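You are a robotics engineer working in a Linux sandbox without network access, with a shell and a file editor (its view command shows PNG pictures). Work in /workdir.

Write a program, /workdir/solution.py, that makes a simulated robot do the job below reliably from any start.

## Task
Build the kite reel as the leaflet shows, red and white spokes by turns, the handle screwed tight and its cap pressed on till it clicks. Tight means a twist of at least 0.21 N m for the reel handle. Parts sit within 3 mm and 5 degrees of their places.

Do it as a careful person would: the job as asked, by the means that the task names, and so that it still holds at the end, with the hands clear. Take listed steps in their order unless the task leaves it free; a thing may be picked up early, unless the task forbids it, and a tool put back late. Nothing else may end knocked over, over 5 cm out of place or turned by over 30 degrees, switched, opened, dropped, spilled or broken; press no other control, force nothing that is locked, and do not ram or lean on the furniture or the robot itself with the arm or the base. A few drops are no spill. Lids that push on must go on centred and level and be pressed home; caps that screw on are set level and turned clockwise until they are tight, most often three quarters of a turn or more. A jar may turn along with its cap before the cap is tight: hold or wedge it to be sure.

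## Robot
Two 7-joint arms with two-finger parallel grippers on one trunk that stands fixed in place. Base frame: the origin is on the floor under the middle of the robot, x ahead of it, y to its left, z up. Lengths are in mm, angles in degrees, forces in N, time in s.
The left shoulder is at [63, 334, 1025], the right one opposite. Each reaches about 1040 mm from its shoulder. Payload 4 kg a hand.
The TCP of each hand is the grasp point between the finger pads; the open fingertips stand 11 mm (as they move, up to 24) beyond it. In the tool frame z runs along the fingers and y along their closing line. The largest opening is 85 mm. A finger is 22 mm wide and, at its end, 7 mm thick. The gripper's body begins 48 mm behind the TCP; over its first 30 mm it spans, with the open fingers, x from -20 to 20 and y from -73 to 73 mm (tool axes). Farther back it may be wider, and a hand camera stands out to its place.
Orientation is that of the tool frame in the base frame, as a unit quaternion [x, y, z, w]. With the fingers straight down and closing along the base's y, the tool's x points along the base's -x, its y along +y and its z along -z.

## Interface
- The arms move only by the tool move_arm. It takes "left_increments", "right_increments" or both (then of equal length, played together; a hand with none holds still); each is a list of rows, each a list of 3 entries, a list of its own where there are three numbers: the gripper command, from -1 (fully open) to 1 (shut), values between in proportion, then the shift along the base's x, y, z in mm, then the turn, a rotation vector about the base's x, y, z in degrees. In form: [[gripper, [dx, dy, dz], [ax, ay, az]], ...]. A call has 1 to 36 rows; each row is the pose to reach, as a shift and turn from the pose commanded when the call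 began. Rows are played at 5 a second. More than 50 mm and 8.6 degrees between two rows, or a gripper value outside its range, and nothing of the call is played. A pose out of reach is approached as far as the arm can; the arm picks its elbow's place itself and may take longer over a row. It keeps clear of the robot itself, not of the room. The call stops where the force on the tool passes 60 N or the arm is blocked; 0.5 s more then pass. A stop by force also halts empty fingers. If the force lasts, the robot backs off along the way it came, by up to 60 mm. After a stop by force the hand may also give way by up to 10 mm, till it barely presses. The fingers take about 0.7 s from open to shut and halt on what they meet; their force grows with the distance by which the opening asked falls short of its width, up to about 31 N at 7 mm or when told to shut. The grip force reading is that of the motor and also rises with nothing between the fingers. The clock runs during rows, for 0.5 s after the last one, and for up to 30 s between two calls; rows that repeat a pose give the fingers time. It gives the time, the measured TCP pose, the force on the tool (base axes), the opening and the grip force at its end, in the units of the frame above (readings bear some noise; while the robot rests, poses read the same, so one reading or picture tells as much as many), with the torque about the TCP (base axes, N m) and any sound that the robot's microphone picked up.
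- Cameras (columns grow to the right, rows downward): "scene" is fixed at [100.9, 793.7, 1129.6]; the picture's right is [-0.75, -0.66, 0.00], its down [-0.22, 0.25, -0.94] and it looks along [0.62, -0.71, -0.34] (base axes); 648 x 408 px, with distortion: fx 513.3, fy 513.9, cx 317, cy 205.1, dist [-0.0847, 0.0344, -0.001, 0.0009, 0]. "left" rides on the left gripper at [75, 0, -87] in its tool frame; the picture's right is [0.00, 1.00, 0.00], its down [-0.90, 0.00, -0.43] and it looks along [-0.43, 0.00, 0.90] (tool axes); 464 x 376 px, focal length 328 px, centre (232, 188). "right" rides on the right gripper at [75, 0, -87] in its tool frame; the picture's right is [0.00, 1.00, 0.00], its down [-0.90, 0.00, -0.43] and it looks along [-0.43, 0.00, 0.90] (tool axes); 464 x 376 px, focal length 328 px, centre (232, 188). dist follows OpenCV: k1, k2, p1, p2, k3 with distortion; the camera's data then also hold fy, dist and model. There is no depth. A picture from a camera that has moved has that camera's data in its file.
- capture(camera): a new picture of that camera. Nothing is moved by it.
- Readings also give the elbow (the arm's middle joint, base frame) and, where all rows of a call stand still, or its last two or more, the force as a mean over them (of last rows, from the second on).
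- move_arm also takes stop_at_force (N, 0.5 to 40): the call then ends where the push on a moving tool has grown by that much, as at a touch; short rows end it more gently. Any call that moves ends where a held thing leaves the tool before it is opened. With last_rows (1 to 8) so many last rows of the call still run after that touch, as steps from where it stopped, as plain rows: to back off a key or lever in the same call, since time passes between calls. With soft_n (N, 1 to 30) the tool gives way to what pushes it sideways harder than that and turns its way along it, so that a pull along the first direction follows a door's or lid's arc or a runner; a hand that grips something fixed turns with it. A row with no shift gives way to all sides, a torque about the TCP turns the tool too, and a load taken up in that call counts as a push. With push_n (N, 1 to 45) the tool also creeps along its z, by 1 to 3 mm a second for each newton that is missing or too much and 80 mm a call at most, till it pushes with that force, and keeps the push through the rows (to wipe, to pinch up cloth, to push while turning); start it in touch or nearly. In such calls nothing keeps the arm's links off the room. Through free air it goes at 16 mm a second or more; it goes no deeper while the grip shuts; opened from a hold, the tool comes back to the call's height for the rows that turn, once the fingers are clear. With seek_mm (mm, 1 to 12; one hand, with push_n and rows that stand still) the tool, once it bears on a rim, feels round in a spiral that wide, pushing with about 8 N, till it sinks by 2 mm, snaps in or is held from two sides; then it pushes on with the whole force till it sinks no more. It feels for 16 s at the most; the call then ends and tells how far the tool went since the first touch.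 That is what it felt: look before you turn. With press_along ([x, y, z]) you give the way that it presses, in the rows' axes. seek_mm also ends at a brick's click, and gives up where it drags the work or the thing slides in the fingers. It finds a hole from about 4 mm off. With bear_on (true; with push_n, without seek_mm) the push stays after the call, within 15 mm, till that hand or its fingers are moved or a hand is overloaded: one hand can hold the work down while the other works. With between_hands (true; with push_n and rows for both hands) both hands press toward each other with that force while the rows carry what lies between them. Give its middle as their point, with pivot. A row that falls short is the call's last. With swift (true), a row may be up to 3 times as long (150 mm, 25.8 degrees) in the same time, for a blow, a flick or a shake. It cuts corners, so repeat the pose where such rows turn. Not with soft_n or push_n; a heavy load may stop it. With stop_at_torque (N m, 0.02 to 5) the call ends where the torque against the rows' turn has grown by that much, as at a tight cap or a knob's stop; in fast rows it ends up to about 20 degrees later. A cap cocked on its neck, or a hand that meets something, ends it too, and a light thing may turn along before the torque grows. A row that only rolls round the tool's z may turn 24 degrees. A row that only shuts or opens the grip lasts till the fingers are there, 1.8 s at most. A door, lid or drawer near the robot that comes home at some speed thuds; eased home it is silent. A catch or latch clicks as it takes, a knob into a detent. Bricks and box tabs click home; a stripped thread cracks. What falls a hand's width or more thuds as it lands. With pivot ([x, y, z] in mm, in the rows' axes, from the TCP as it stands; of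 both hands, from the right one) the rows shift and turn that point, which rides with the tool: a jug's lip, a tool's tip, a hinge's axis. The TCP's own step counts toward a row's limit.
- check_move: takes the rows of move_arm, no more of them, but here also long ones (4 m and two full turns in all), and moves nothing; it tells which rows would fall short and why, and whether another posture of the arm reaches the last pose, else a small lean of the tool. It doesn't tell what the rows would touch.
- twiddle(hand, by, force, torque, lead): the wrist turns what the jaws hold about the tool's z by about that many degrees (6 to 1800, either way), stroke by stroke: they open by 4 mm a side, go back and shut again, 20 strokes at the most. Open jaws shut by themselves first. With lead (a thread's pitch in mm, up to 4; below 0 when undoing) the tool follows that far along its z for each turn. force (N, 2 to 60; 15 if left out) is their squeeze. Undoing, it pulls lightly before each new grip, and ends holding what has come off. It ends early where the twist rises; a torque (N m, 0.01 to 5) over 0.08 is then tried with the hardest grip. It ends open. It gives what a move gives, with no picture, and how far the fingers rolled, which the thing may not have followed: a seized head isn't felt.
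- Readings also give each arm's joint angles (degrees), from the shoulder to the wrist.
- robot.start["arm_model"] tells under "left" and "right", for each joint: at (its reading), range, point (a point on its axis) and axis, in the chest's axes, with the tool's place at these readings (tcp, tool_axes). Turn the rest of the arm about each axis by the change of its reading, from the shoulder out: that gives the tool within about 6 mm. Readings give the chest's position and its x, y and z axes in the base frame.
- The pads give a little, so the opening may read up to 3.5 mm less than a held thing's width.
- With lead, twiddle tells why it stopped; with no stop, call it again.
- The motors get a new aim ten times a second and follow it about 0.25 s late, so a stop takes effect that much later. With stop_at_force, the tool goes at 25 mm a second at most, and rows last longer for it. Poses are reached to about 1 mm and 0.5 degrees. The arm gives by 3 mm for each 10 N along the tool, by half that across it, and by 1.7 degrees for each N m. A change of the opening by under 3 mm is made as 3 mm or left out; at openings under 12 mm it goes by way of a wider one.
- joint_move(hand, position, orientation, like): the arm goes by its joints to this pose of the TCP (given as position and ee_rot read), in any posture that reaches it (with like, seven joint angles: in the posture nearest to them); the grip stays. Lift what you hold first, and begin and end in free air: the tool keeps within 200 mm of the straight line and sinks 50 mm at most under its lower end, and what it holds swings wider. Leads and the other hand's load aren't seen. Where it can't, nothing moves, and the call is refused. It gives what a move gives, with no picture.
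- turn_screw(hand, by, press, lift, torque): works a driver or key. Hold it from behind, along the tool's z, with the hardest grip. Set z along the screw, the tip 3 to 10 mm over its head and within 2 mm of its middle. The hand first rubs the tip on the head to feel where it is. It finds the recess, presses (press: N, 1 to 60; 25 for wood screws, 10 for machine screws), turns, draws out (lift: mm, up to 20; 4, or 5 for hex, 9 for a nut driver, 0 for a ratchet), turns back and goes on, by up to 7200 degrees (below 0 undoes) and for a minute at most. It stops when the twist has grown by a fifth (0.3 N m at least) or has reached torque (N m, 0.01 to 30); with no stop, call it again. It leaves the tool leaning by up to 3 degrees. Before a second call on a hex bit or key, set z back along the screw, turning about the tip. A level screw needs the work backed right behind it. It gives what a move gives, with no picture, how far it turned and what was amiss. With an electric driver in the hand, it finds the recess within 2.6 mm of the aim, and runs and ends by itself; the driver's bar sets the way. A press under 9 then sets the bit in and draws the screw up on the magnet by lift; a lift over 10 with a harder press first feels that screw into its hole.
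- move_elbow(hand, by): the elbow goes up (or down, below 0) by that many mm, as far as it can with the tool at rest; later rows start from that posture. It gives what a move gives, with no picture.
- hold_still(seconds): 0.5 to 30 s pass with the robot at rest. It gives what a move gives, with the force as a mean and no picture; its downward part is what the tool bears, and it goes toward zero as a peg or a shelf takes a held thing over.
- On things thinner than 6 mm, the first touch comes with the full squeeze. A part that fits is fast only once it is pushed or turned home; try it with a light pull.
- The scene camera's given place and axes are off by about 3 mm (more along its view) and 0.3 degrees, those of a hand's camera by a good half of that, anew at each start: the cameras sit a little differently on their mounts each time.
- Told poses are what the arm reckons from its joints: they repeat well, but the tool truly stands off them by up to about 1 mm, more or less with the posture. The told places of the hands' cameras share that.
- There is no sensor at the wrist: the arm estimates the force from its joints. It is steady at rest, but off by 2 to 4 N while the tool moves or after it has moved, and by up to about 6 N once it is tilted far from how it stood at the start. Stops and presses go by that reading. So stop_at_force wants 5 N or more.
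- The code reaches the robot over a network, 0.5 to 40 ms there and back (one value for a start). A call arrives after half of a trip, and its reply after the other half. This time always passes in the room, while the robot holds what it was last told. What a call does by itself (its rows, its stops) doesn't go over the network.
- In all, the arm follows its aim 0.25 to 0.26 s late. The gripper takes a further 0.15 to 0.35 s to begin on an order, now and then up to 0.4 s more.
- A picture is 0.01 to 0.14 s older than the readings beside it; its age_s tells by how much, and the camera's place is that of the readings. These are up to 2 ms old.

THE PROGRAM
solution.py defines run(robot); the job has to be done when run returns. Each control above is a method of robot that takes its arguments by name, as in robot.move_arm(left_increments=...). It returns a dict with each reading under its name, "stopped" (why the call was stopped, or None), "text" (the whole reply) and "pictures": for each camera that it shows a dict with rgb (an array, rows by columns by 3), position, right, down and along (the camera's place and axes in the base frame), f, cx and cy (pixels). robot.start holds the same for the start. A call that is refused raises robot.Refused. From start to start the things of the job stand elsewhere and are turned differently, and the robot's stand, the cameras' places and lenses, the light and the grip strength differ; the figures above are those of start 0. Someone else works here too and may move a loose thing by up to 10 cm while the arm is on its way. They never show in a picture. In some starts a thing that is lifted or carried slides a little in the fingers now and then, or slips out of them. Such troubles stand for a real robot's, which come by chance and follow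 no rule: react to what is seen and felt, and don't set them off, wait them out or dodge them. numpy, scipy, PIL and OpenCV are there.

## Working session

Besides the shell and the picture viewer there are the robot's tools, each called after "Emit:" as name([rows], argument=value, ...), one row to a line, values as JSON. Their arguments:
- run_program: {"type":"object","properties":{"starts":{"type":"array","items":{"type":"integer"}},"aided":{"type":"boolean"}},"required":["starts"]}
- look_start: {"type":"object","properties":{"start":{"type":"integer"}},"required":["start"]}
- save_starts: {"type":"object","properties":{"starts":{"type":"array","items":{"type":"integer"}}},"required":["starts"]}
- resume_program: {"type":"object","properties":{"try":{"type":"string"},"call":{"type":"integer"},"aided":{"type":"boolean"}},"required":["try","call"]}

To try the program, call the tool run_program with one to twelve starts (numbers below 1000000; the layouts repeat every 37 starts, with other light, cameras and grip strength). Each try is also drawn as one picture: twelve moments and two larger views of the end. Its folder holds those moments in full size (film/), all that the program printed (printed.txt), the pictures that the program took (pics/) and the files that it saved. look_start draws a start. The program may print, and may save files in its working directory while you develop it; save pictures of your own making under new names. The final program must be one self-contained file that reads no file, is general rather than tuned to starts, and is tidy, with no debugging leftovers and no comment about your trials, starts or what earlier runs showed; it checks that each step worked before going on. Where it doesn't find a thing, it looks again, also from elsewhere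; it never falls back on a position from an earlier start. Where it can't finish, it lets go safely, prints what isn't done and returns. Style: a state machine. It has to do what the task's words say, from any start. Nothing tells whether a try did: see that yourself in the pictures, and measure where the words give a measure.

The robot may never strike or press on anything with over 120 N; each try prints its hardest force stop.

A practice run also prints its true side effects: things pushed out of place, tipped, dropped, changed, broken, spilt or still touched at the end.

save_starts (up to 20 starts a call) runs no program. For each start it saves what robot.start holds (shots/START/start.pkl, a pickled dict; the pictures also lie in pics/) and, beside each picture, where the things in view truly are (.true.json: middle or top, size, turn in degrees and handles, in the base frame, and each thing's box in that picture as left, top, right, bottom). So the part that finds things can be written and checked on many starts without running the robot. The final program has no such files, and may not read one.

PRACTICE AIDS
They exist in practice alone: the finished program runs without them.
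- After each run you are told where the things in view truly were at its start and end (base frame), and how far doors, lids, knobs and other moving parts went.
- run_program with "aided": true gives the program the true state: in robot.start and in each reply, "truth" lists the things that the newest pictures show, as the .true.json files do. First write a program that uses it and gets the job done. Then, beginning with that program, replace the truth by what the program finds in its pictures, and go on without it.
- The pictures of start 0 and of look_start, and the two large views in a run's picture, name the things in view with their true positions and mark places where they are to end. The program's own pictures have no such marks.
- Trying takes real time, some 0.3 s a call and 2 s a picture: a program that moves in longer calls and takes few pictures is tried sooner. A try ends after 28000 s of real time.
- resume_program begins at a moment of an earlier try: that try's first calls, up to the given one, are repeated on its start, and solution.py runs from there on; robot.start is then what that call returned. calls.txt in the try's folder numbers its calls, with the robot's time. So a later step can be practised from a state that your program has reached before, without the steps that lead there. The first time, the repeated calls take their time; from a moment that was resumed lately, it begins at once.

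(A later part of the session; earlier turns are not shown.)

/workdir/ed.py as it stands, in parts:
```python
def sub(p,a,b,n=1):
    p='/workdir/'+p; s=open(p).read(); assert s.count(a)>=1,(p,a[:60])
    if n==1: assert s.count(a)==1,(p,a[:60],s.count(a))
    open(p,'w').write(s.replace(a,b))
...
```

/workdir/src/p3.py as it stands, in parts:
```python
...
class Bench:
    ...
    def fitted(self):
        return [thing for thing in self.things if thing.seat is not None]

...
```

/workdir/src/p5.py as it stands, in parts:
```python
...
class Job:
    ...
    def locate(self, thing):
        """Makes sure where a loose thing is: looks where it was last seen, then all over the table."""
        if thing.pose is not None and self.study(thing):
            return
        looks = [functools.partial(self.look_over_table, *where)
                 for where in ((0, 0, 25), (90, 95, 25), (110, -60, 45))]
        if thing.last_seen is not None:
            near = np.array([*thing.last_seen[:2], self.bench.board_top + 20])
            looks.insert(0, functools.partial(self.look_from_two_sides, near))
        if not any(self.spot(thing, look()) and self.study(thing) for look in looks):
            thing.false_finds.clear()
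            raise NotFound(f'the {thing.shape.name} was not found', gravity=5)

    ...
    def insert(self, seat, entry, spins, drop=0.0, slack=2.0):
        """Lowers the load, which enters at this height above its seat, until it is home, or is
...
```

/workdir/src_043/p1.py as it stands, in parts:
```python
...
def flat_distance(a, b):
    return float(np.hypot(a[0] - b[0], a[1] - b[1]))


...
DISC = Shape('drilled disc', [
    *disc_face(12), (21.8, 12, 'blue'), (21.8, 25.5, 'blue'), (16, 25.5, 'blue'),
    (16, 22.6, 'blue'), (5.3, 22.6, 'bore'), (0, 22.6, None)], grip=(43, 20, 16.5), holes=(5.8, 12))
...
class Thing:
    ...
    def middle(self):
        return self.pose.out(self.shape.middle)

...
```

```bash
cd /workdir && sed -n 335,535p src/p5.py
```

```text
        arm.go(tool.moved(way_in))
        if arm.feel_to(tool, force=9.0):
            if arm.pose.p[2] > tool.p[2] + 2.5:
                arm.go(tool.moved(way_in), 15.0)
                raise Fault(f'the fingers met something above the {shape.name}')
            arm.rise(1.5)
        found = bench.follow(thing, arm.look(), reach=6.0)
        miss = arm.pose.into((thing.pose * grip).p)
        if not found or abs(miss[0]) > 3.5 or abs(miss[1]) > 5:
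            thing.lose()
            arm.go(tool.moved(way_in), 15.0)
            raise Fault(f'the {shape.name} is not between the fingers')
        if np.abs(miss[:2]).max() > 1.2:
            arm.go(Pose([*(thing.pose * grip).p[:2], arm.pose.p[2]], arm.pose.R))
        arm.shut()
        if abs(arm.gap - shape.width) > 3:
            thing.lose()
            arm.open_to(grasp.gap)
            arm.go(tool.moved(way_in), 15.0)
            raise Fault(f'the fingers did not close on the {shape.name}')
        hold = arm.pose.inverse() * thing.pose
        held_at = hold.out(UP * shape.grip_height)
        hold = hold.turned(turn_onto(hold.axis, hold.axis * [1, 0, 1]), held_at)
        thing.pose = arm.pose * hold.moved(held_at * [0, -1, 0])
        arm.take(thing)
        arm.heard_click = arm.by_the_end = False
        if away[:2].any():
            arm.go(arm.pose.moved(0.7 * way_in), 12.0)
        thing.bad_grips.clear()
        thing.false_finds.clear()

    def let_go(self, arm):
        arm.open_to(arm.load.shape.width + 14)

    def hand_pose(self, arm, goal, spins, lift):
        """The hand's pose that has its load at the goal. Once over that, the load keeps its spin."""
        load = arm.load.pose
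        over = flat_distance(load.p, goal.p) < 20 and angle_between(load.axis, goal.axis) < 20
        for choice in ([arm.spin_at(goal)], spins) if over else (spins,):
            tool = self.planner.placing(arm, arm.load, arm.hold, goal, choice, lift)[1]
            if tool is not None:
                return tool
        raise Fault(f'no way to bring the {arm.load.shape.name} to its place')

    def put_down(self, arm, goal, spins=ANY_SPIN):
        thing = arm.load
        self.travel(arm, self.hand_pose(arm, goal, spins, 30))
        arm.measure_hold(arm.look())
        tool = self.hand_pose(arm, goal, spins, 30)
        self.travel(arm, tool)
        if not arm.feel_to(tool.moved(UP * 4)):
            arm.feel_to(tool.moved(UP * -9), force=7.0, step=1.5)
        miss = arm.pose.p[2] - tool.p[2]
        if miss > 10:
            raise Fault(f'the {thing.shape.name} met something on its way down')
        self.let_go(arm)
        spot = np.array([*thing.middle[:2], self.bench.board_top])
        thing.pose, thing.views = resting_pose(thing.shape, thing.pose.R, spot), []
        self.bench.settle(thing)

    def set_aside(self, arm, keep_free=()):
        """Puts the load down on a free place: upright if that can be done, and if need be with
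        the fingertips touching down first."""
        thing = arm.load
        if thing is None:
            return
        attitudes = [np.eye(3), *map(lying_attitude, range(0, 360, 60)), thing.pose.R]
        for attitude, above in itertools.product(attitudes, (0, 9)):
            for _, goal in self.free_goals(thing, attitude, keep_free):
                goal = goal.moved(UP * above)
                if self.planner.placing(arm, thing, arm.hold, goal, ANY_SPIN, 30)[1] is not None:
                    self.put_down(arm, goal)
                    return
        raise Fault(f'no place to put the {thing.shape.name} down')

    def set_down_here(self, arm):
        """Lowers the load straight down until it touches, and lets go of it."""
        if arm.load is not None:
            arm.feel_to(arm.pose.moved(UP * (self.bench.board_top - 15 - arm.load.skin[:, 2].min())))
            self.let_go(arm)

    def free_goals(self, thing, attitude, keep_free=()):
        """A few (cost, pose) of free places for the thing, well in reach of the left hand."""
        shape = thing.shape
        lying = abs(attitude[2, 2]) < 0.5
        spots, room = self.bench.free_spots(thing, shape.size if lying else shape.radius, keep_free)
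        wanted = 15 if shape.holes else 55
        far = np.linalg.norm(spots[:, :2] - self.left.shoulder[:2], axis=1) - 610
        costs = (0.6 * np.maximum(wanted - room, 0) + 0.25 * np.maximum(far, 0)
                 + 0.03 * np.linalg.norm(spots[:, :2] - thing.middle[:2], axis=1)
                 + (0.4 if shape in SPOKES else 0.1) * self.bench.exposure(spots))
        costs[(room < 6) | (far > (30 if shape is BASE else 75))] = np.inf
        goals = []
        while len(goals) < 4 and costs.min() < np.inf:
            best = spots[costs.argmin()]
            goals.append((costs.min(), resting_pose(shape, attitude, best)))
            costs[np.linalg.norm(spots - best, axis=1) < 45] = np.inf
        return goals

    def relay(self, thing):
        """Stands the thing up where the left hand can take it, or lays it down on the way to
        that, but never as it has lain before. Tells whether there was a way."""
        def new_goals(*attitudes):
            goals = [goal for attitude in attitudes for goal in self.free_goals(thing, attitude)]
            return [(cost, goal) for cost, goal in goals if all(
                flat_distance(goal.p, pose.p) > 30 or angle_between(goal.axis, pose.axis) > 25
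                for pose in thing.dead_ends)]

        thing.dead_ends.append(thing.pose)
        upright, on_side = new_goals(np.eye(3)), new_goals(*map(lying_attitude, (120, 240, 180)))
        if thing.lean < 45 or thing.lean > 135 and thing.shape.two_way:
            choices = [(UPRIGHT_TILTS, upright, ANY_SPIN, False),
                       (UPRIGHT_TILTS + (38, -38, 50, -50), upright, ANY_SPIN, True)]
        elif thing.lean > 135:
            choices = [((135, -135), on_side, (0, 180), awkward) for awkward in (False, True)]
        else:
            choices = [(RAISING_TILTS, upright, ANY_SPIN, False),
                       (SIDE_TILTS, on_side, (0, 180), False),
                       (SIDE_TILTS + (130, -130, 50, -50), on_side, (0, 180), True)]
        arms = sorted((self.left, self.right), key=lambda arm: flat_distance(arm.shoulder, thing.middle))
        for (tilts, goals, spins, awkward), arm in itertools.product(choices, arms):
            plan = self.planner.plan(arm, thing, tilts, goals, spins, 40, awkward)
            if plan is not None:
                self.pick(arm, thing, plan[0])
                self.put_down(arm, plan[1], spins)
                return True
        return False

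    def make_room(self, thing):
        """Moves a small loose part away from beside the thing. Tells whether there was one."""
        gaps = {other: other.distances(thing.skin).min() for other in self.bench.known(thing)
                if other.seat is None and not other.shape.holes}
        return any(self.relay(other) for other in sorted(gaps, key=gaps.get) if gaps[other] < 45)

    def fetch(self, thing, goal, tilts, spins, lift):
        """Gets the thing into the left hand, held so that it can be brought to the goal."""
        arm = self.left
        self.set_aside(self.right)
        if (arm.load is thing and not arm.by_the_end
                and angle_between(arm.hold.axis, -UP) < np.abs(tilts).max() + 15
                and self.planner.placing(arm, thing, arm.hold, goal, spins, lift)[1] is not None):
            return
        self.set_aside(arm)
        for _ in range(6):
            self.locate(thing)
            plan = self.planner.plan(arm, thing, tilts, [(0.0, goal)], spins, lift)
            if plan is not None:
                thing.dead_ends.clear()
                self.pick(arm, thing, plan[0])
                return
            if not self.relay(thing) and not self.make_room(thing):
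                thing.lose()
                raise Fault(f'no way to take the {thing.shape.name}', gravity=2)
        raise Fault(f'the {thing.shape.name} could not be brought into reach')

    # ---- fitting parts

    def review(self):
        """Looks again how the load sits in the left hand and where the reel stands."""
        view = self.left.look()
        self.left.measure_hold(view)
        if self.bench.shows_reel(view):
            self.watch_reel(view)

    def line_up(self, seat, height, spins, drop=0.0):
        """Brings the load over its seat, by this height, and lines it up by pictures. Gives
        the pose of the hand with which it would be seated."""
        arm = self.left
        for _ in range(3):
            goal = (self.bench.base.pose * seat).moved(UP * drop)
            tool = self.hand_pose(arm, goal, spins, height - drop)
            self.travel(arm, tool.moved(UP * (height - drop)))
            self.review()
            tool = self.seated_hand(seat)
            if flat_distance(tool.p, arm.pose.p) < 8:
                break
        else:
            raise Fault(f'the {arm.load.shape.name} could not be lined up')
        if arm.pose.p[2] > tool.p[2] + height + 25:
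            arm.go(Pose([*tool.p[:2], arm.pose.p[2]], tool.R))
            if arm.feel_to(tool.moved(UP * (height + 4))):
                raise Fault(f'the {arm.load.shape.name} met something above its place')
            self.review()
            tool = self.seated_hand(seat)
        if arm.pose.p[2] > tool.p[2] + height + 3:
            arm.go(tool.moved(UP * (height + 1)), 5.0)
        arm.aim(tool.moved(UP * height))
        return tool

    def seated_hand(self, seat):
        """The hand's pose that seats its load, with no more spin than that takes."""
        arm, goal = self.left, self.bench.base.pose * seat
        return goal * Pose([0, 0, 0], turn([0, 0, arm.spin_at(goal)])) * arm.hold.inverse()

    def insert(self, seat, entry, spins, drop=0.0, slack=2.0):
        """Lowers the load, which enters at this height above its seat, until it is home, or is
        to drop the rest of the way. A load that stays up is lined up anew, then felt in; at
        the last try it is enough that it has entered."""
        arm = self.left
        for attempt in range(3):
            tool = self.line_up(seat, entry + 4, spins, drop)
```

```bash
cd /workdir && cat src/p3.py
```

```text
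# ---------------------------------------------------------------- what is where

class Fault(Exception):
    """A step went wrong in a way that another try may mend. A grave fault uses up several tries."""

    def __init__(self, what, gravity=1):
        super().__init__(what)
        self.gravity = gravity


class NotFound(Fault):
    """A loose part was not seen anywhere on the table."""


def level_attitude(R):
    """The attitude nearest to R that has its axis straight up or straight down."""
    return turn_onto(R[:, 2], UP * np.sign(R[2, 2])) @ R


def lying_attitude(yaw):
    return turn([0, 0, yaw]) @ turn([0, 90, 0])


class Bench:
    """The parts, and the board and the table that they lie on."""

    SURE, LIKELY, POSSIBLE = 0.42, 0.3, 0.21
    BOARD_HALF = np.array([170, 430])
    BOARD_THICKNESS = 9.0
    BOARD_TINT = np.array([0.2, 0.49])
    RACK_MIDDLE, RACK_HALF, RACK_HEIGHT = np.array([-35, 255]), np.array([16, 137]), 10.0

    def __init__(self):
        shapes = [BASE, DISC, *[RED_SPOKE] * 3, *[WHITE_SPOKE] * 3,
                  BEARING, CAP, HANDLE, HUB, COLLAR]
        self.things = [Thing(shape) for shape in shapes]
        self.base, self.disc = self.things[:2]
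        self.board_top = 744.0
        self.board = None

    def one(self, shape):
        return next(thing for thing in self.things if thing.shape is shape)

    def known(self, *but):
        return [thing for thing in self.things if thing.pose is not None and thing not in but]

    def fitted(self):
        return [thing for thing in self.things if thing.seat is not None]

    def obstacles(self, *but):
        """Points on all known parts but these, and on the rack's edge."""
        return np.concatenate([thing.hull for thing in self.known(*but)] + [self.rack_edge])

    @property
    def rack_edge(self):
        along = np.linspace(-1, 1, 60)
        outline = [(side, step) for side in (-1, 1) for step in along]
        outline += [(step, side) for side in (-1, 1) for step in along[::6]]
        points = self.board.out(np.pad(self.RACK_MIDDLE + self.RACK_HALF * outline, ((0, 0), (0, 1))))
        return points * [1, 1, 0] + UP * (self.board_top + self.RACK_HEIGHT - 2.2)

    def set_reel(self, pose):
        self.base.pose = Pose(pose.p, turn(UP * bearing_of(pose.R[:, 0])))
        for thing in self.fitted():
            thing.pose = self.base.pose * thing.seat

    def beyond_board(self, points):
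        """How far the points lie outside the board's outline; below 0 inside."""
        return (np.abs(self.board.into(points)[..., :2]) - self.BOARD_HALF).max(-1)

    def exposure(self, points):
        """How far the points lie off the middle stretch of the board, from which a thing is
        least likely to roll out of reach or off the table."""
        local = np.abs(self.board.into(points)[..., :2] - [15, 0])
        return np.maximum(local - self.BOARD_HALF + [150, 70], 0).sum(-1)

    def beyond_rack(self, points):
        local = self.board.into(points)[..., :2]
        return (np.abs(local - self.RACK_MIDDLE) - self.RACK_HALF).max(-1)

    def ground(self, points):
        """The height of the table, the board or the rack under the points."""
        return (self.board_top - self.BOARD_THICKNESS * (self.beyond_board(points) > 3)
                + self.RACK_HEIGHT * (self.beyond_rack(points) < 0))

    def place_board(self):
        """Takes the board's place from the spokes in its rack, and its height from the base."""
        spokes = np.array([thing.pose.p for thing in self.known()
                           if thing.shape in SPOKES and thing.lean < 15])
        if len(spokes) < 3 or self.base.pose is None:
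            raise Fault('the rack of spokes or the disc with the axle was not found')
        slope = np.polyfit(spokes[:, 1], spokes[:, 0], 1)[0]
        ends = spokes[[spokes[:, 1].argmin(), spokes[:, 1].argmax()]]
        rack = Pose(ends.mean(0), turn([0, 0, -np.degrees(np.arctan(slope))]))
        self.board = rack * Pose([*-self.RACK_MIDDLE, 0])
        if abs(self.base.pose.p[2] - self.board_top) > 13:
            self.board_top = self.base.pose.p[2]

    def colour_gains(self, views):
        """Factors for red, green and blue that take out most of the cast that the board shows
        in these views, unless they are too bright to tell."""
        spots, room = self.free_spots(None, 10.0)
        spots = spots[room > 0]
        colours = np.concatenate([view.rgb[view.cells(spots[view.sees(spots, self.known())])]
                                  for view in views] + [np.full((20, 3), 255.0)])
        if (colours.max(1) > 240).mean() > 0.5:
            return np.ones(3)
        cast = np.median(-np.diff(np.log(colours + 8)), axis=0) - self.BOARD_TINT
        red, yellow = np.clip(0.75 * cast, -0.15, 0.15)
        return np.exp([-red, 0, yellow])

    def shelves(self, thing):
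        """(height, middle, radius) of the discs' faces and the rack, where a thing may land."""
        if self.board is None:
            return []
        discs = [disc for disc in self.known(thing) if disc.shape.holes and disc.lean < 3]
        return [(self.board_top + self.RACK_HEIGHT, self.board.out([*self.RACK_MIDDLE, 0]), 140.0),
                *((disc.pose.p[2] + disc.shape.holes[1], disc.middle, DISC.radius) for disc in discs)]

    def settle(self, thing, within=6.0):
        """Sets a thing that rests level, or nearly so, exactly on what bears it, if its height
        has been measured within this distance of that."""
        shape, pose = thing.shape, thing.pose
        levels = [self.board_top - self.BOARD_THICKNESS, self.board_top]
        beyond = self.beyond_board(thing.middle)
        if abs(beyond) > shape.radius + 4 or shape.holes:
            levels = [levels[int(beyond < 0)]]
        racked = (shape in SPOKES and abs(thing.lean - 90) > 85
                  and self.beyond_rack(thing.middle) < 0)
        if not shape.holes and not racked:
            levels += [level for level, middle, radius in self.shelves(thing)
                       if flat_distance(thing.middle, middle) < radius
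                       and (radius == DISC.radius or self.beyond_rack(thing.middle) < 0)]
        if abs(thing.lean - 90) < 5:
            attitude = turn_onto(pose.axis, pose.axis * [1, 1, 0]) @ pose.R
        elif min(thing.lean, 180 - thing.lean) < (5 if shape.size > 30 else 15):
            attitude = level_attitude(pose.R)
        else:
            return
        rests = [resting_pose(shape, attitude, np.array([*thing.middle[:2], level]))
                 for level in levels]
        misses = [abs(rest.out(shape.middle)[2] - thing.middle[2]) for rest in rests]
        if min(misses) < (13 if racked else within):
            thing.pose = rests[int(np.argmin(misses))]

    def could_rest(self, model, thing):
        """Whether the thing could stay like the model: clear of the others, over the table, and
        either level or leaning on something."""
        if any(model.overlaps(other) for other in self.known(thing)):
            return False
        if self.board is None:
            return True
        size = model.shape.size
        return self.board.into(model.middle)[0] > -self.BOARD_HALF[0] - 45 and (
            size < 30 or abs(wrap(model.lean, 90)) < 12 or abs(self.beyond_board(model.middle)) < size
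            or model.distances(self.obstacles(thing)).min() < 6)

    def refine(self, thing, pose, views, first):
        """The score and pose of the best fit to the views, starting from a pose seen in one."""
        shape, others = thing.shape, self.known(thing)
        model = Thing(shape, pose)
        lying = abs(model.lean - 90) < 45
        lean = 8.0 if 4 < model.lean < 176 else 0.3 if shape.holes else 2.0
        model.pose = fit_pose([first], model, others, [4, 4, 1, lean, lean, lean], 5, False)
        ray = unit(first.camera.p - model.middle)
        starts = [(model.pose.moved(ray * rise / ray[2]), lean) for rise in (3, -6)]
        if self.board is not None and abs(self.beyond_board(model.middle)) < shape.size + 5:
            local = self.board.into(model.middle)[:2]
            side = int((np.abs(local) - self.BOARD_HALF).argmax())
            edge = np.cross(UP, self.board.R[:, side] * np.sign(local[side]))
            if not shape.holes and (lying or shape.height < 30):
                slope = turn(edge * (12 if lying else 22))
                starts.append((model.pose.turned(slope, model.middle), 6.0))
        if shape is CAP:
            starts += [(start * shape.flip, lean) for start, lean in starts]
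        fits = []
        for model.pose, lean in starts:
            model.pose = fit_pose(views, model, others, [4, 4, 3, lean, lean, lean], 5, False)
            if self.could_rest(model, thing):
                doubts = sum(flat_distance(model.middle, false) < 15 for false in thing.false_finds)
                plain = stands_out(views, model, others) if shape is HUB and lying else 1.0
                fits.append((plain * judge(views, model, others) - 0.2 * doubts, model.pose))
        return max(fits, key=lambda fit: fit[0], default=(0.0, pose))

    def attitudes(self, shape, kind):
        """The attitudes of a part that rests as usual, has fallen over, or leans on something."""
        if kind == 'leaning':
            leans = (10, 25, 45) if shape.holes else (20, 38, 54, 70)
            return [turn([0, 0, yaw]) @ turn([0, lean, 0]) for lean in leans
                    for yaw in range(0, 360, 15 if shape.size * lean > 1000 else 30)]
        if (kind == 'usual') != (shape is HANDLE):
            return [np.eye(3)]
        if shape.holes:
            return []
        period, step = 180 if shape.two_way else 360, 7.5 if shape.height > 30 else 15
        return [lying_attitude(yaw) for yaw in np.arange(0, period, step)]

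    def find(self, things, views, kind='usual'):
        """Looks for these things, all of one shape, in the views and notes those it finds."""
        shape = things[0].shape
        attitudes = self.attitudes(shape, kind)
        step = 4.0 if len(attitudes) > 1 else 2.0
        places = [(self.board_top - 3, None, np.inf)]
        if shape is not BASE:
            places += [shelf for shelf in self.shelves(things[0]) if shelf[2] == DISC.radius]
        hits = sorted(((score, pose, view) for view in views for place in places
                       for score, pose in sweep(view, shape, attitudes, step, *place)),
                      key=lambda hit: -hit[0])
        tried, fits = [], []
        for _, pose, view in hits:
            model = Thing(shape, pose)
            if any(model.overlaps(other) for other in self.known(*things) + tried):
                continue
            tried.append(model)
            same_hand = [other for other in views if other.side == view.side]
            fits.append((*self.refine(things[0], pose, same_hand, view), same_hand))
            if len(tried) > len(things) + 3:
                break
        missing = list(things)
        for score, pose, same_hand in sorted(fits, key=lambda fit: -fit[0]):
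            model = Thing(shape, pose)
            taken = any(model.overlaps(thing) for thing in things if thing not in missing)
            if missing and score > self.SURE and not taken:
                thing = missing.pop(0)
                thing.pose, thing.views = pose, same_hand
                if shape.holes:
                    thing.pose = fit_spin(same_hand, thing, self.known(thing))
                if self.board is not None:
                    self.settle(thing)
        return not missing

    def find_discs(self, views, kind='usual'):
        """The two discs look alike: each is the one whose middle fits it better."""
        for thing, rival in ((self.base, DISC), (self.disc, BASE)):
            if thing.pose is None and self.find([thing], views, kind):
                swapped = thing.pose * Pose(UP * (thing.shape.holes[1] - rival.holes[1]))
                if judge(thing.views, Thing(rival, swapped), []) > judge(thing.views, thing, []):
                    thing.pose = None

    def follow(self, thing, view, reach=8.0):
        """Updates a loose thing from a new view; tells whether it is about where it was."""
        others = self.known(thing)
        if view.sees(thing.skin, others).mean() < 0.2:
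            return True
        level = min(thing.lean, 180 - thing.lean) < 1
        lean, spin = (0.1, 1.0) if level else (2.0, 8.0)
        model = Thing(thing.shape, thing.pose)
        rivals = [Thing(CAP, thing.pose * CAP.flip)] if level and thing.shape is CAP else []
        for each, span in itertools.product([model, *rivals], (reach, 3.0)):
            each.pose = fit_pose([view], each, others, [5, 5, 0.3, lean, lean, spin], span)
        bars = [self.POSSIBLE] + [judge([view], rival, others) for rival in rivals]
        if judge([view], model, others) < max(bars):
            return False
        stayed = flat_distance(model.middle, thing.middle) < 5
        thing.views = [old for old in thing.views if stayed and old.side == view.side][-3:] + [view]
        if not level and len(thing.views) > 1:
            model.pose = fit_pose(thing.views, model, others, [2, 2, 2, 4, 4, 4], 3.0)
            self.settle(model)
            model.pose = fit_pose([view], model, others, [2, 2, 0.1, 0.1, 0.1, 2], 3.0)
        thing.pose = model.pose
        return True

    @property
    def deck(self):
        """The reel's upper disc."""
        return self.disc if self.disc.seat else self.base

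    def shows_reel(self, view):
        """Whether enough of the upper disc should be in the view to tell the reel's place."""
        circle = ring(SPOKE_CIRCLE, self.deck.shape.holes[1] + 1, np.arange(24) * np.pi / 12)
        return view.sees(self.deck.pose.out(circle), self.known(self.deck)).mean() > 0.2

    def follow_reel(self, view, reach=8.0):
        """Updates the reel from a new view; tells whether it is about where it was."""
        before, deck = self.base.pose, self.deck
        reel = [self.base, *self.fitted()]
        loose = self.known(*reel)
        level = [0.05, 0.05]
        self.set_reel(fit_motion([view], [deck], self.known(deck), [6, 6, 0.5, *level, 0.1], reach,
                                 holes=False) * before)
        filled = [round(bearing_of(thing.seat.p) / 60) % 6 for thing in self.fitted()
                  if thing.seat.p[:2].any() and deck is self.base]
        centred = [thing for thing in self.fitted() if thing is not deck and not thing.seat.p[:2].any()]
        if angle_between(view.camera.p - deck.middle, UP) < 58:
            spun = fit_spin([view], deck, loose + centred, filled)
            self.set_reel(spun * deck.pose.inverse() * self.base.pose)
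        self.set_reel(fit_motion([view], reel, loose, [2, 2, 0.7, *level, 1.5], 3.0) * self.base.pose)
        if judge([view], deck, self.known(deck)) < self.SURE:
            self.set_reel(before)
            return False
        return True

    def count_holes(self, view):
        """Turns the reel's pose by whole holes, if its spokes then lie better on those in the view."""
        start = self.base.pose

        def match(holes):
            self.set_reel(start * Pose([0, 0, 0], turn(UP * 60 * holes)))
            return 0.25 * (holes == 0) + sum(judge([view], thing, self.known(thing))
                                             for thing in self.fitted() if thing.shape in SPOKES)

        match(max(range(6), key=match))

    def search_reel(self, view, radius):
        """Looks for the reel within this radius of where it was; tells whether it was found."""
        deck, before = self.deck, self.base.pose
        hits = sweep(view, deck.shape, [np.eye(3)], 2.5, deck.pose.p[2], deck.middle, radius)
        rival = None if self.disc.seat or self.disc.pose is None else self.disc.middle
        shifts = [(pose.p - deck.pose.p) * [1, 1, 0]
                  for _, pose in sorted(hits, key=lambda hit: -hit[0])
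                  if rival is None or flat_distance(pose.p, rival) > 40]
        for shift in shifts[:3]:
            self.set_reel(before.moved(shift))
            if self.follow_reel(view):
                return True
        self.set_reel(before)
        return False

    def free_spots(self, thing, radius, keep_free=()):
        """Places on the board, and how much room a thing of this radius has at each."""
        xs, ys = (np.arange(-half + 32, half - 31, 12.0) for half in self.BOARD_HALF)
        spots = self.board.out(np.stack(np.meshgrid(xs, ys, [0]), -1).reshape(-1, 3))
        spots[:, 2] = self.board_top
        room = self.beyond_rack(spots)
        for other in [*self.known(thing), *keep_free]:
            if other.middle[2] - other.shape.size < self.board_top + 100:
                apart = np.linalg.norm(spots[:, None, :2] - other.skin[::3, :2], axis=-1)
                room = np.minimum(room, apart.min(1))
        return spots, room - radius
```

```bash
cd /workdir && cat src/p4.py
```

```text
# ---------------------------------------------------------------- the arms

class Arm:
    """One arm with its hand, its camera and what it holds."""

    UPPER_ARM, FOREARM, HAND = 421.0, 314.0, 310.0
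    OPEN = 85.3

    def __init__(self, robot, side):
        self.robot, self.side = robot, side
        start = robot.start
        chest = Pose(start['chest position'], np.array(start['chest axes']).T)
        self.shoulder = chest.out(start['arm_model'][side]['point'][1])
        self.senses = np.where(np.arange(7) % 2, 1, 1 if side == 'left' else -1)
        self.mount_error, self.gains = Pose([0, 0, 0]), np.ones(3)
        self.command = -1.0
        self.load = self.hold = None
        self.heard_click = self.by_the_end = False
        self.note(start)

    def note(self, reply):
        def reading(name):
            return np.array(reply[f'{self.side}_{name}'], float)

        self.pose = Pose(reading('position'), Rotation.from_quat(reading('ee_rot')).as_matrix())
        self.gap, self.joints = float(reading('finger_gap')), reading('joint angles') * self.senses
        self.force, self.torque = reading('ft_force'), reading('wrist_torque')
        self.stopped = reply['stopped'] or ''
        self.heard_click |= bool(re.search('heard:.*(snap|click)', reply['text']))
        if self.load is not None:
            self.check_load()

    def check_load(self):
        """It is a fault if the load is gone, or the fingers have closed on its thin end."""
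        thing = self.load
        thing.pose = self.pose * self.hold
        if 'left the tool' in self.stopped or self.gap < 4:
            self.load = None
            thing.lose()
            raise Fault(f'the {thing.shape.name} slipped out of the {self.side} hand')
        if self.gap < thing.shape.width - 4 and not self.by_the_end:
            self.by_the_end = True
            thing.pose = thing.pose.moved(UP * -20)
            self.take(thing)
            raise Fault(f'the {thing.shape.name} has slid to the fingertips')

    def take(self, thing):
        self.load, self.hold = thing, self.pose.inverse() * thing.pose

    def spin_at(self, goal):
        """The spin about the goal's axis that is nearest to the load's own and suits its holes."""
        load = self.load.pose
        spin = bearing_of(goal.R.T @ turn_onto(load.axis, goal.axis) @ load.R[:, 0])
        return spin - wrap(spin, 60) if self.load.shape.holes else spin

    def azimuth(self, point):
        return bearing_of(point - self.shoulder)

    def posture(self, pose):
        """Joint angles for the pose with the elbow up, and the strain that it takes: 0 when
        it is easy, infinite when it is out of reach or needs a straight or flipped wrist."""
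        wrist = pose.p - self.HAND * pose.axis - self.shoulder
        span = np.linalg.norm(wrist)
        a, b, c = self.UPPER_ARM, self.FOREARM, np.clip(span, 200, 734)
        pitch = angle_between(UP, wrist) - np.degrees(np.arccos((a * a + c * c - b * b) / (2 * a * c)))
        elbow = 180 - np.degrees(np.arccos((a * a + b * b - c * c) / (2 * a * b)))
        forearm = turn([0, 0, bearing_of(wrist)]) @ turn([0, pitch + elbow, 0])
        hand = forearm.T @ pose.R @ turn([0, 0, 180])
        swivel, bend = bearing_of(hand[:, 2]), angle_between(hand[:, 2], UP)
        roll = bearing_of((turn([0, -bend, 0]) @ turn([0, 0, -swivel]) @ hand)[:, 0])
        joints = np.array([-bearing_of(wrist), pitch, 0, elbow, swivel, bend, roll])
        across = -np.sign(self.shoulder[1]) * pose.p[1]
        if not (255 < span < 727 and 10 < bend < 110 and abs(swivel) < 120 and abs(roll) < 158
                and across < 260):
            return joints, np.inf
        return joints, (0.15 * max(span - 680, 0) + 0.02 * abs(roll) + 0.1 * max(abs(roll) - 110, 0)
                        + 0.02 * abs(swivel) + 0.1 * max(abs(swivel) - 85, 0)
                        + 0.2 * max(30 - bend, 0))

    def strain(self, *poses):
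        return max(self.posture(pose)[1] for pose in poses)

    def route(self, goal, step):
        """Poses in a straight line to the goal; the wrist rolls the way that its range allows."""
        start = self.pose
        roll = turn_of(start.R.T @ turn_onto(goal.axis, start.axis) @ goal.R)[2]
        if angle_between(start.axis, goal.axis) > 45 or abs(roll) > 45:
            roll = self.posture(goal)[0][6] - self.joints[6]
        swing = turn_of(goal.R @ turn([0, 0, -roll]) @ start.R.T)

        def attitude(share):
            return turn(swing * share) @ start.R @ turn([0, 0, roll * share])

        pace = max(np.linalg.norm(turn_of(attitude(s + 0.01) @ attitude(s).T)) for s in (0, 0.5, 1))
        count = int(max(np.linalg.norm(goal.p - start.p) / step, pace * 100 / 7.5)) + 1
        return [Pose(start.p + (goal.p - start.p) * share, attitude(share))
                for share in np.arange(1, count + 1) / count]

    def rows(self, poses):
        return [[self.command, (pose.p - self.pose.p).tolist(),
                 turn_of(pose.R @ self.pose.R.T).tolist()] for pose in poses]

    def send(self, rows, **options):
        self.note(self.robot.move_arm(**{f'{self.side}_increments': rows}, **options))

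    def reaches(self, poses):
        rows = self.rows(poses[::-1][::len(poses) // 30 + 1][::-1])
        return 'short' not in self.robot.check_move(**{f'{self.side}_increments': rows})['text']

    def play(self, poses):
        """Goes through the poses, which are a row apart, in free air. With a load it goes in
        short calls, as the grip is checked after each."""
        length = 22 if self.load is None else 10
        for call in np.array_split(np.arange(len(poses)), len(poses) // length + 1):
            rows = self.rows([poses[i] for i in call])
            self.send(rows + rows[-1:])
            self.check_arrival(poses[call[-1]])

    def check_arrival(self, goal):
        if (self.stopped or np.linalg.norm(self.pose.p - goal.p) > 8
                or np.linalg.norm(turn_of(self.pose.R @ goal.R.T)) > 5):
            raise Fault(f'the {self.side} arm did not get to {goal.p.round()} {self.stopped}')

    def go(self, goal, step=40.0):
        self.play(self.route(goal, step))

    def swing_to(self, goal):
        """Goes to the goal by the joints, into the posture with the elbow up."""
        self.note(self.robot.joint_move(
            hand=self.side, position=goal.p.tolist(),
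            orientation=Rotation.from_matrix(goal.R).as_quat().tolist(),
            like=(self.posture(goal)[0] * self.senses).tolist()))
        self.check_arrival(goal)

    def aim(self, goal, within=0.35):
        """Corrects what a move has missed sideways."""
        for _ in range(4):
            if (flat_distance(self.pose.p, goal.p) < within and abs(self.pose.p[2] - goal.p[2]) < 2
                    and np.linalg.norm(turn_of(self.pose.R @ goal.R.T)) < within):
                break
            self.go(goal, 10.0)

    def feel_to(self, goal, force=10.0, step=5.0):
        """Moves to the goal, but stops at a touch. Tells whether it touched."""
        poses = self.route(goal, step)
        for call in np.array_split(np.arange(len(poses)), len(poses) // 36 + 1):
            self.send(self.rows([poses[i] for i in call]), stop_at_force=force)
            if self.stopped:
                return True
        self.check_arrival(goal)
        return False

    def rise(self, height):
        """Goes straight up, also out of a touch."""
        steps = np.linspace(0, height, int(height / 15) + 2)[1:]
        self.send([[self.command, [0, 0, z], [0, 0, 0]] for z in [*steps.tolist(), height]])

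    def stay(self, count=2, **options):
        self.send([[self.command, [0, 0, 0], [0, 0, 0]]] * count, **options)

    def open_to(self, gap):
        self.load = None
        self.command = 1 - 2 * min(gap, self.OPEN) / self.OPEN
        self.stay()

    def shut(self):
        self.command = 1.0
        self.stay()

    def roll(self, angle, sink=0.0, step=22.0, **options):
        """Rolls the hand about its own axis; above 0 is clockwise when it points down."""
        count = int(abs(angle) / step) + 1
        self.send([[self.command, [0, 0, -sink * share], (self.pose.axis * angle * share).tolist()]
                   for share in np.arange(1, count + 1) / count], **options)

    def twist(self, angle, step, torque):
        """Rolls clockwise, but stops at this torque. Tells whether it met that."""
        self.roll(angle, step=step, stop_at_torque=torque)
        return 'torque' in self.stopped

    def look(self):
        picture = self.robot.capture(camera=self.side)['pictures'][self.side]
        return View(picture, self.side, self.pose, self.gap, self.mount_error).balance(self.gains)

    def fit_hold(self, view, start, tilt):
        """The load where the view shows it between the pads, near the pose start and turned by
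        no more than about tilt."""
        def place(x, _):
            return view.tool * nudge(x, UP * 12) * view.tool.inverse(), view.camera

        model = Thing(self.load.shape, start)
        for spread, reach in (([3, 0.5, 3, 0.5, tilt, 1], 9.0), ([1, 0.3, 1, 0.3, 0.4 * tilt, 1], 3.0)):
            model.pose = place(fit_edges([view], [model], [], place, spread, reach), view)[0] * model.pose
        return model

    def measure_hold(self, view):
        """Updates how the load sits in the fingers, if it has slid or turned. A turn does not
        show on the cap's round top, and only faintly on a thing that is held from the side.
        Colours are not heeded, as the fingers shade the load."""
        thing = found = self.load
        shape, tool = thing.shape, view.tool
        sideways = angle_between(self.hold.axis, -UP) > 35
        tilts = (0.2,) if shape is CAP else (0.2, 5.0) if sideways else (5.0,)
        best = max(judge([view], thing, [], by_colour=False), 0.14)
        sags = np.arange(0, min(shape.height / 2, 20), 4.0) if best < 0.55 else [0]
        starts = list(itertools.product(sags, [0], tilts))
        if shape.size > 30:
            starts += itertools.product(sags[::2], (12, -12, 24, -24, 36, -36, 48, -48), [5.0])
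        for sag, swing, tilt in starts:
            if swing and best > (0.3 if found is thing else 0.5):
                break
            start = thing.pose.moved(UP * -sag).turned(turn(tool.R[:, 1] * swing), tool.out(UP * 6))
            slid = self.fit_hold(view, start, tilt)
            shift = np.linalg.norm(view.project(slid.skin) - view.project(found.skin), axis=1).mean()
            score = judge([view], slid, [], by_colour=False)
            if shift < 2.0:
                best = max(best, score)
            elif score > max((1.15 if sag else 1.1) * best, 0.45 * bool(swing)):
                best, found = score, slid
        thing.pose = found.pose
        self.take(thing)


# ---------------------------------------------------------------- planning

Grasp = collections.namedtuple('Grasp', 'cost pose grip gap away')


class Planner:
    """Chooses grips and ways that are in reach and clear of the parts. Loads that can slide a
    long way in the fingers are carried higher by that."""

    SAGS = {HANDLE: 14.0, HUB: 8.0}

    def __init__(self, bench):
        self.bench = bench

    def headroom(self, tool, gap):
        """How far the fingertips, and the rest of the hand, are above the ground."""
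        low, high = hand_boxes(gap).transpose(1, 0, 2)[:, :, None]
        corners = np.where(list(itertools.product((0, 1), repeat=3)), high, low)
        corners = tool.out(np.concatenate([corners, corners * [1, -1, 1]], 1))
        above = (corners[..., 2] - self.bench.ground(corners)).min(1)
        return above[0], above[1:].min()

    def room(self, tool, gap, obstacles):
        """How far the hand is from the nearest obstacle."""
        local = tool.into(obstacles)
        near = (local[:, 2] < 50) & (np.abs(local[:, 1]) < 100) & (np.abs(local[:, 0] - 25) < 105)
        return box_distances(local[near], hand_boxes(gap)).min(initial=25.0)

    def grip_on(self, shape, pose, axes, spot, gap):
        """The hand's pose in the part's frame, as deep over the spot as the ground lets it go,
        and how far beyond the TCP that leaves the spot."""
        grip = Pose(spot - shape.grip_depth * axes[:, 2], axes)
        tips, body = np.min([self.headroom(pose * grip, width) for width in (shape.width, gap)], 0)
        back = max(0.9 - tips, 4 - body, 0) / -(pose * grip).axis[2]
        if shape.holes:
            lowest = grip.out([[x, 0, finger_length(shape.width)] for x in (-11, 11)])[:, 2].min()
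            back = max(back, (shape.holes[1] + 1 - lowest) / -axes[2, 2])
        return grip * Pose(-UP * back), shape.grip_depth + back

    def stances(self, thing, awkward):
        """(the thing's pose, yaw) for the sides from which the fingers may close on it."""
        shape = thing.shape
        for pose in [thing.pose] + [thing.pose * shape.flip] * shape.two_way:
            if abs(thing.lean - 90) < 45:
                rolls = (0, 12, -12, 22, -22, 32, -32) if awkward else (0,)
                yaws = bearing_of(pose.R.T @ -UP) + np.add.outer((0, 180), rolls).ravel()
            else:
                yaws = bearing_of(pose.R.T @ self.bench.board.R[:, 0]) + np.arange(0, 360, 15)
            for yaw in yaws:
                yield (pose, yaw) if shape.holes else (pose * Pose([0, 0, 0], turn(UP * yaw)), 0)

    def grasps(self, arm, thing, tilt, awkward):
        """The ways to take the thing with this tilt; awkward ones only serve to get it free."""
        shape, obstacles = thing.shape, self.bench.obstacles(thing)
        height, deepest = shape.grip_height, finger_length(shape.width) - 0.8
        spots = [(height, shift) for shift in ((0, 4, -4, 8, -8) if awkward else (0, 4, -4))]
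        if awkward and shape.size > 30 and abs(thing.lean - 90) < 45:
            spots = [(along, 0) for along in np.arange(height + 16, shape.height / 2 - 8, -8)]
        spares = (13, 7) if awkward else (24, 13)
        for (pose, yaw), spare in itertools.product(self.stances(thing, awkward), spares):
            axes, gap = tool_axes(yaw, tilt), shape.width + spare
            tool = pose * Pose(UP * height - shape.grip_depth * axes[:, 2], axes)
            if tool.axis[2] > -0.6 or arm.strain(tool) == np.inf:
                continue
            shunned = sum(np.linalg.norm(turn_of(tool.R @ R.T)) < 25 for R in thing.bad_grips)
            for (along, shift), back in itertools.product(spots, (0, 3, 6)):
                grip, depth = self.grip_on(shape, pose, axes, UP * along + shift * axes[:, 0], gap)
                tool = pose * grip * Pose(-UP * back)
                if depth + back > deepest or self.headroom(tool, gap)[0] < 0.8:
                    continue
                room = self.room(tool, gap, obstacles)
                cost = (arm.strain(tool) - min(room, 14) - spare / 4 + 1.5 * (depth + back)
                        + 0.6 * abs(shift) + 0.5 * max(along - height, 0) + 12 * shunned)
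                if room > (2 if awkward else 3) and cost < np.inf:
                    yield Grasp(cost, pose, pose.inverse() * tool, gap, UP)
                if room > 8 and depth + back < deepest - 1:
                    break

    def with_approach(self, arm, thing, grasp):
        """The grasp with the better way in and out: from above or along the fingers. Its cost
        grows where the load would scrape on something, or be hidden from the camera."""
        tool, obstacles = grasp.pose * grasp.grip, self.bench.obstacles(thing)
        outside = obstacles[np.linalg.norm(thing.pose.into(obstacles)[:, :2], axis=1) > 6.5]
        shown = unhidden(tool.out(CAMERA), thing.skin, self.bench.known(thing)).mean()
        options = []
        for away, extra in ((UP, 0.0), (-tool.axis, 5.0)):
            steps = [away * distance for distance in (12, 28, 45, 60, 75, 90)]
            hand = min(self.room(tool.moved(step), grasp.gap, obstacles) for step in steps)
            load = min(thing.distances(outside - step).min() for step in steps[1:])
            extra += arm.strain(tool.moved(away * 70)) / 2 + 4 * max(3 - load, 0) + 12 * (1 - shown)
            options.append(grasp._replace(cost=grasp.cost + extra if hand > 2 else np.inf, away=away))
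        return min(options, key=lambda option: option.cost)

    def best_grasps(self, arm, thing, tilt, awkward):
        best = []
        for grasp in sorted(self.grasps(arm, thing, tilt, awkward), key=lambda grasp: grasp.cost):
            if len(best) == 2 and grasp.cost > best[1].cost - 3:
                break
            grasp = self.with_approach(arm, thing, grasp)
            if grasp.cost < np.inf:
                best = sorted([*best, grasp], key=lambda grasp: grasp.cost)[:2]
        return best

    def placing(self, arm, thing, hold, goal, spins, lift):
        """(cost, pose of the hand) for the best of these spins with which a thing that is held
        this way is brought to the goal from above."""
        obstacles, gap = self.bench.obstacles(thing), thing.shape.width + 12
        best = (np.inf, None)
        for spin in spins:
            tool = goal * Pose([0, 0, 0], turn([0, 0, spin])) * hold.inverse()
            strain = arm.strain(tool, tool.moved(UP * lift))
            if strain - 14 >= best[0]:
                continue
            tips, body = self.headroom(tool, gap)
            room = min(self.room(tool, gap, obstacles), body)
            if tips > -2 and room > -1 and strain - min(room, 14) < best[0]:
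                best = (strain - min(room, 14), tool)
        return best

    def plan(self, arm, thing, tilts, goals, spins, lift, awkward=False):
        """The cheapest (grasp, goal) for taking the thing to one of the goals, which come with
        costs of their own; None if there is no way."""
        best = (np.inf, None)
        for tilt in tilts:
            grasps = self.best_grasps(arm, thing, tilt, awkward)
            for grasp, (extra, goal) in itertools.product(grasps, goals):
                cost = grasp.cost + extra + 0.3 * abs(tilt - tilts[0])
                if cost - 14 < best[0]:
                    cost += self.placing(arm, thing, grasp.grip.inverse(), goal, spins, lift)[0]
                    if cost < best[0]:
                        best = (cost, (grasp, goal))
        return best[1]

    def is_clear(self, arm, tool, obstacles):
        margin = 22.0 if arm.load is None else 6.0 if arm.load.shape is BASE else 12.0
        if min(*self.headroom(tool, arm.gap), self.room(tool, arm.gap, obstacles)) < margin:
            return False
        if arm.load is None:
            return True
        sag = self.SAGS.get(arm.load.shape, 0.0)
        load = Thing(arm.load.shape, (tool * arm.hold).moved(UP * -sag))
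        skin = load.skin
        return min(load.distances(obstacles).min(),
                   (skin[:, 2] - self.bench.ground(skin)).min()) > margin

    def safest_line(self, arm, ends, obstacles):
        """A line between these ends for the load's middle on which a fall would do little harm:
        away from the board's edges, and round tall things rather than over them."""
        shape = arm.load.shape
        xs, ys = (np.arange(ends[:, k].min() - 110, ends[:, k].max() + 110, 10.0) for k in (0, 1))
        spots = np.concatenate([ends, np.stack(np.meshgrid(xs, ys, [0]), -1).reshape(-1, 3)])
        spread = shape.radius if arm.load.lean < 15 else shape.size
        beneath = KDTree(obstacles[:, :2]).query_ball_point(spots[:, :2], spread + 17)
        tops = np.array([obstacles[near, 2].max(initial=0) for near in beneath])
        far = np.linalg.norm(spots[:, :2] - arm.shoulder[:2], axis=1)
        costs = (45 + self.bench.exposure(spots) + 5 * np.maximum(tops - self.bench.board_top - 16, 0)
                 + 5 * np.maximum(far - max(*far[:2], 660), 0))
        links = KDTree(spots[:, :2]).query_pairs(23, output_type='ndarray').T
        lengths = np.linalg.norm(np.subtract(*spots[links, :2]), axis=1) + 0.1
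        graph = csr_matrix((lengths * costs[links].mean(0), links), (len(spots), len(spots)))
        onward, line = dijkstra(graph, False, 1, return_predecessors=True)[1], [0]
        while line[-1] != 1:
            line.append(onward[line[-1]])
        return spots[line, :2]

    def low_track(self, arm, goal, obstacles):
        """Poses that take the load to the goal on the safest line, keeping it low."""
        middle = arm.hold.out(arm.load.shape.middle)
        line = self.safest_line(arm, np.array([arm.pose.out(middle), goal.out(middle)]), obstacles)
        lengths = np.cumsum([0, *np.linalg.norm(np.diff(line, axis=0), axis=1)])
        poses = [arm.pose] + arm.route(goal, 16.0 * np.linalg.norm(goal.p - arm.pose.p) / lengths[-1])
        for i, length in enumerate(np.linspace(0, lengths[-1], len(poses))[1:-1], 1):
            x, y = [np.interp(length, lengths, line[:, k]) for k in (0, 1)] - (poses[i].R @ middle)[:2]
            poses[i] = Pose([x, y, min(arm.pose.p[2], goal.p[2])], poses[i].R)
        return poses

    def lift_over(self, arm, track, obstacles):
        """Poses, a row apart, that follow the track over everything: up, across and down."""
        heights = []
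        for pose in track:
            lift = 0.0
            while lift < 300 and not self.is_clear(arm, pose.moved(UP * lift), obstacles):
                lift += 8.0
            heights.append(pose.p[2] + lift)
        padded = np.pad(heights, 1, 'edge')
        tops = np.max([padded[:-2], padded[1:-1], padded[2:]], 0)
        tops = np.minimum(np.maximum.accumulate(tops), np.maximum.accumulate(tops[::-1])[::-1])
        for i in range(1, len(tops)):
            tops[i] = max(tops[i], tops[i - 1] - 32)
            tops[-1 - i] = max(tops[-1 - i], tops[-i] - 32)
        across = [Pose([*pose.p[:2], top], pose.R) for pose, top in zip(track, tops)]
        up, down = tops[0] - arm.pose.p[2], heights[-1] - tops[-1]
        return ([arm.pose.moved(UP * z) for z in np.linspace(0, up, int(up / 20) + 2)[1:]] + across
                + [across[-1].moved(UP * z) for z in np.linspace(0, down, int(-down / 20) + 2)[1:]])

    def way(self, arm, goal):
        """Poses, a row apart, that lead to the goal or to a clear place above it. A load goes
        round what is in its way rather than over it, where that is safer."""
        obstacles = self.bench.obstacles(arm.load)
        straight = self.lift_over(arm, [arm.pose] + arm.route(goal, 20.0), obstacles)
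        if arm.load is None or flat_distance(arm.pose.p, goal.p) < 60:
            return straight
        low = self.lift_over(arm, self.low_track(arm, goal, obstacles), obstacles)
        return low if arm.strain(*low) < arm.strain(*straight) + 6 else straight
```

```bash
cd /workdir && python3 - <<'E'
from ed import *
sub('src/p5.py',"""            near = np.array([*thing.last_seen[:2], self.bench.board_top + 20])
            looks.insert(0, functools.partial(self.look_from_two_sides, near))
""","""            near = np.array([*thing.last_seen[:2], self.bench.board_top + 20])
            near[2] = max([near[2]] + [part.middle[2] for part in self.bench.fitted()
                                       if flat_distance(part.middle, near) < DISC.radius])
            looks.insert(0, functools.partial(self.look_from_two_sides, near))
""")
E
sh build.sh && rm -rf src_044 && cp -r src src_044
```

```text
(no output)
```

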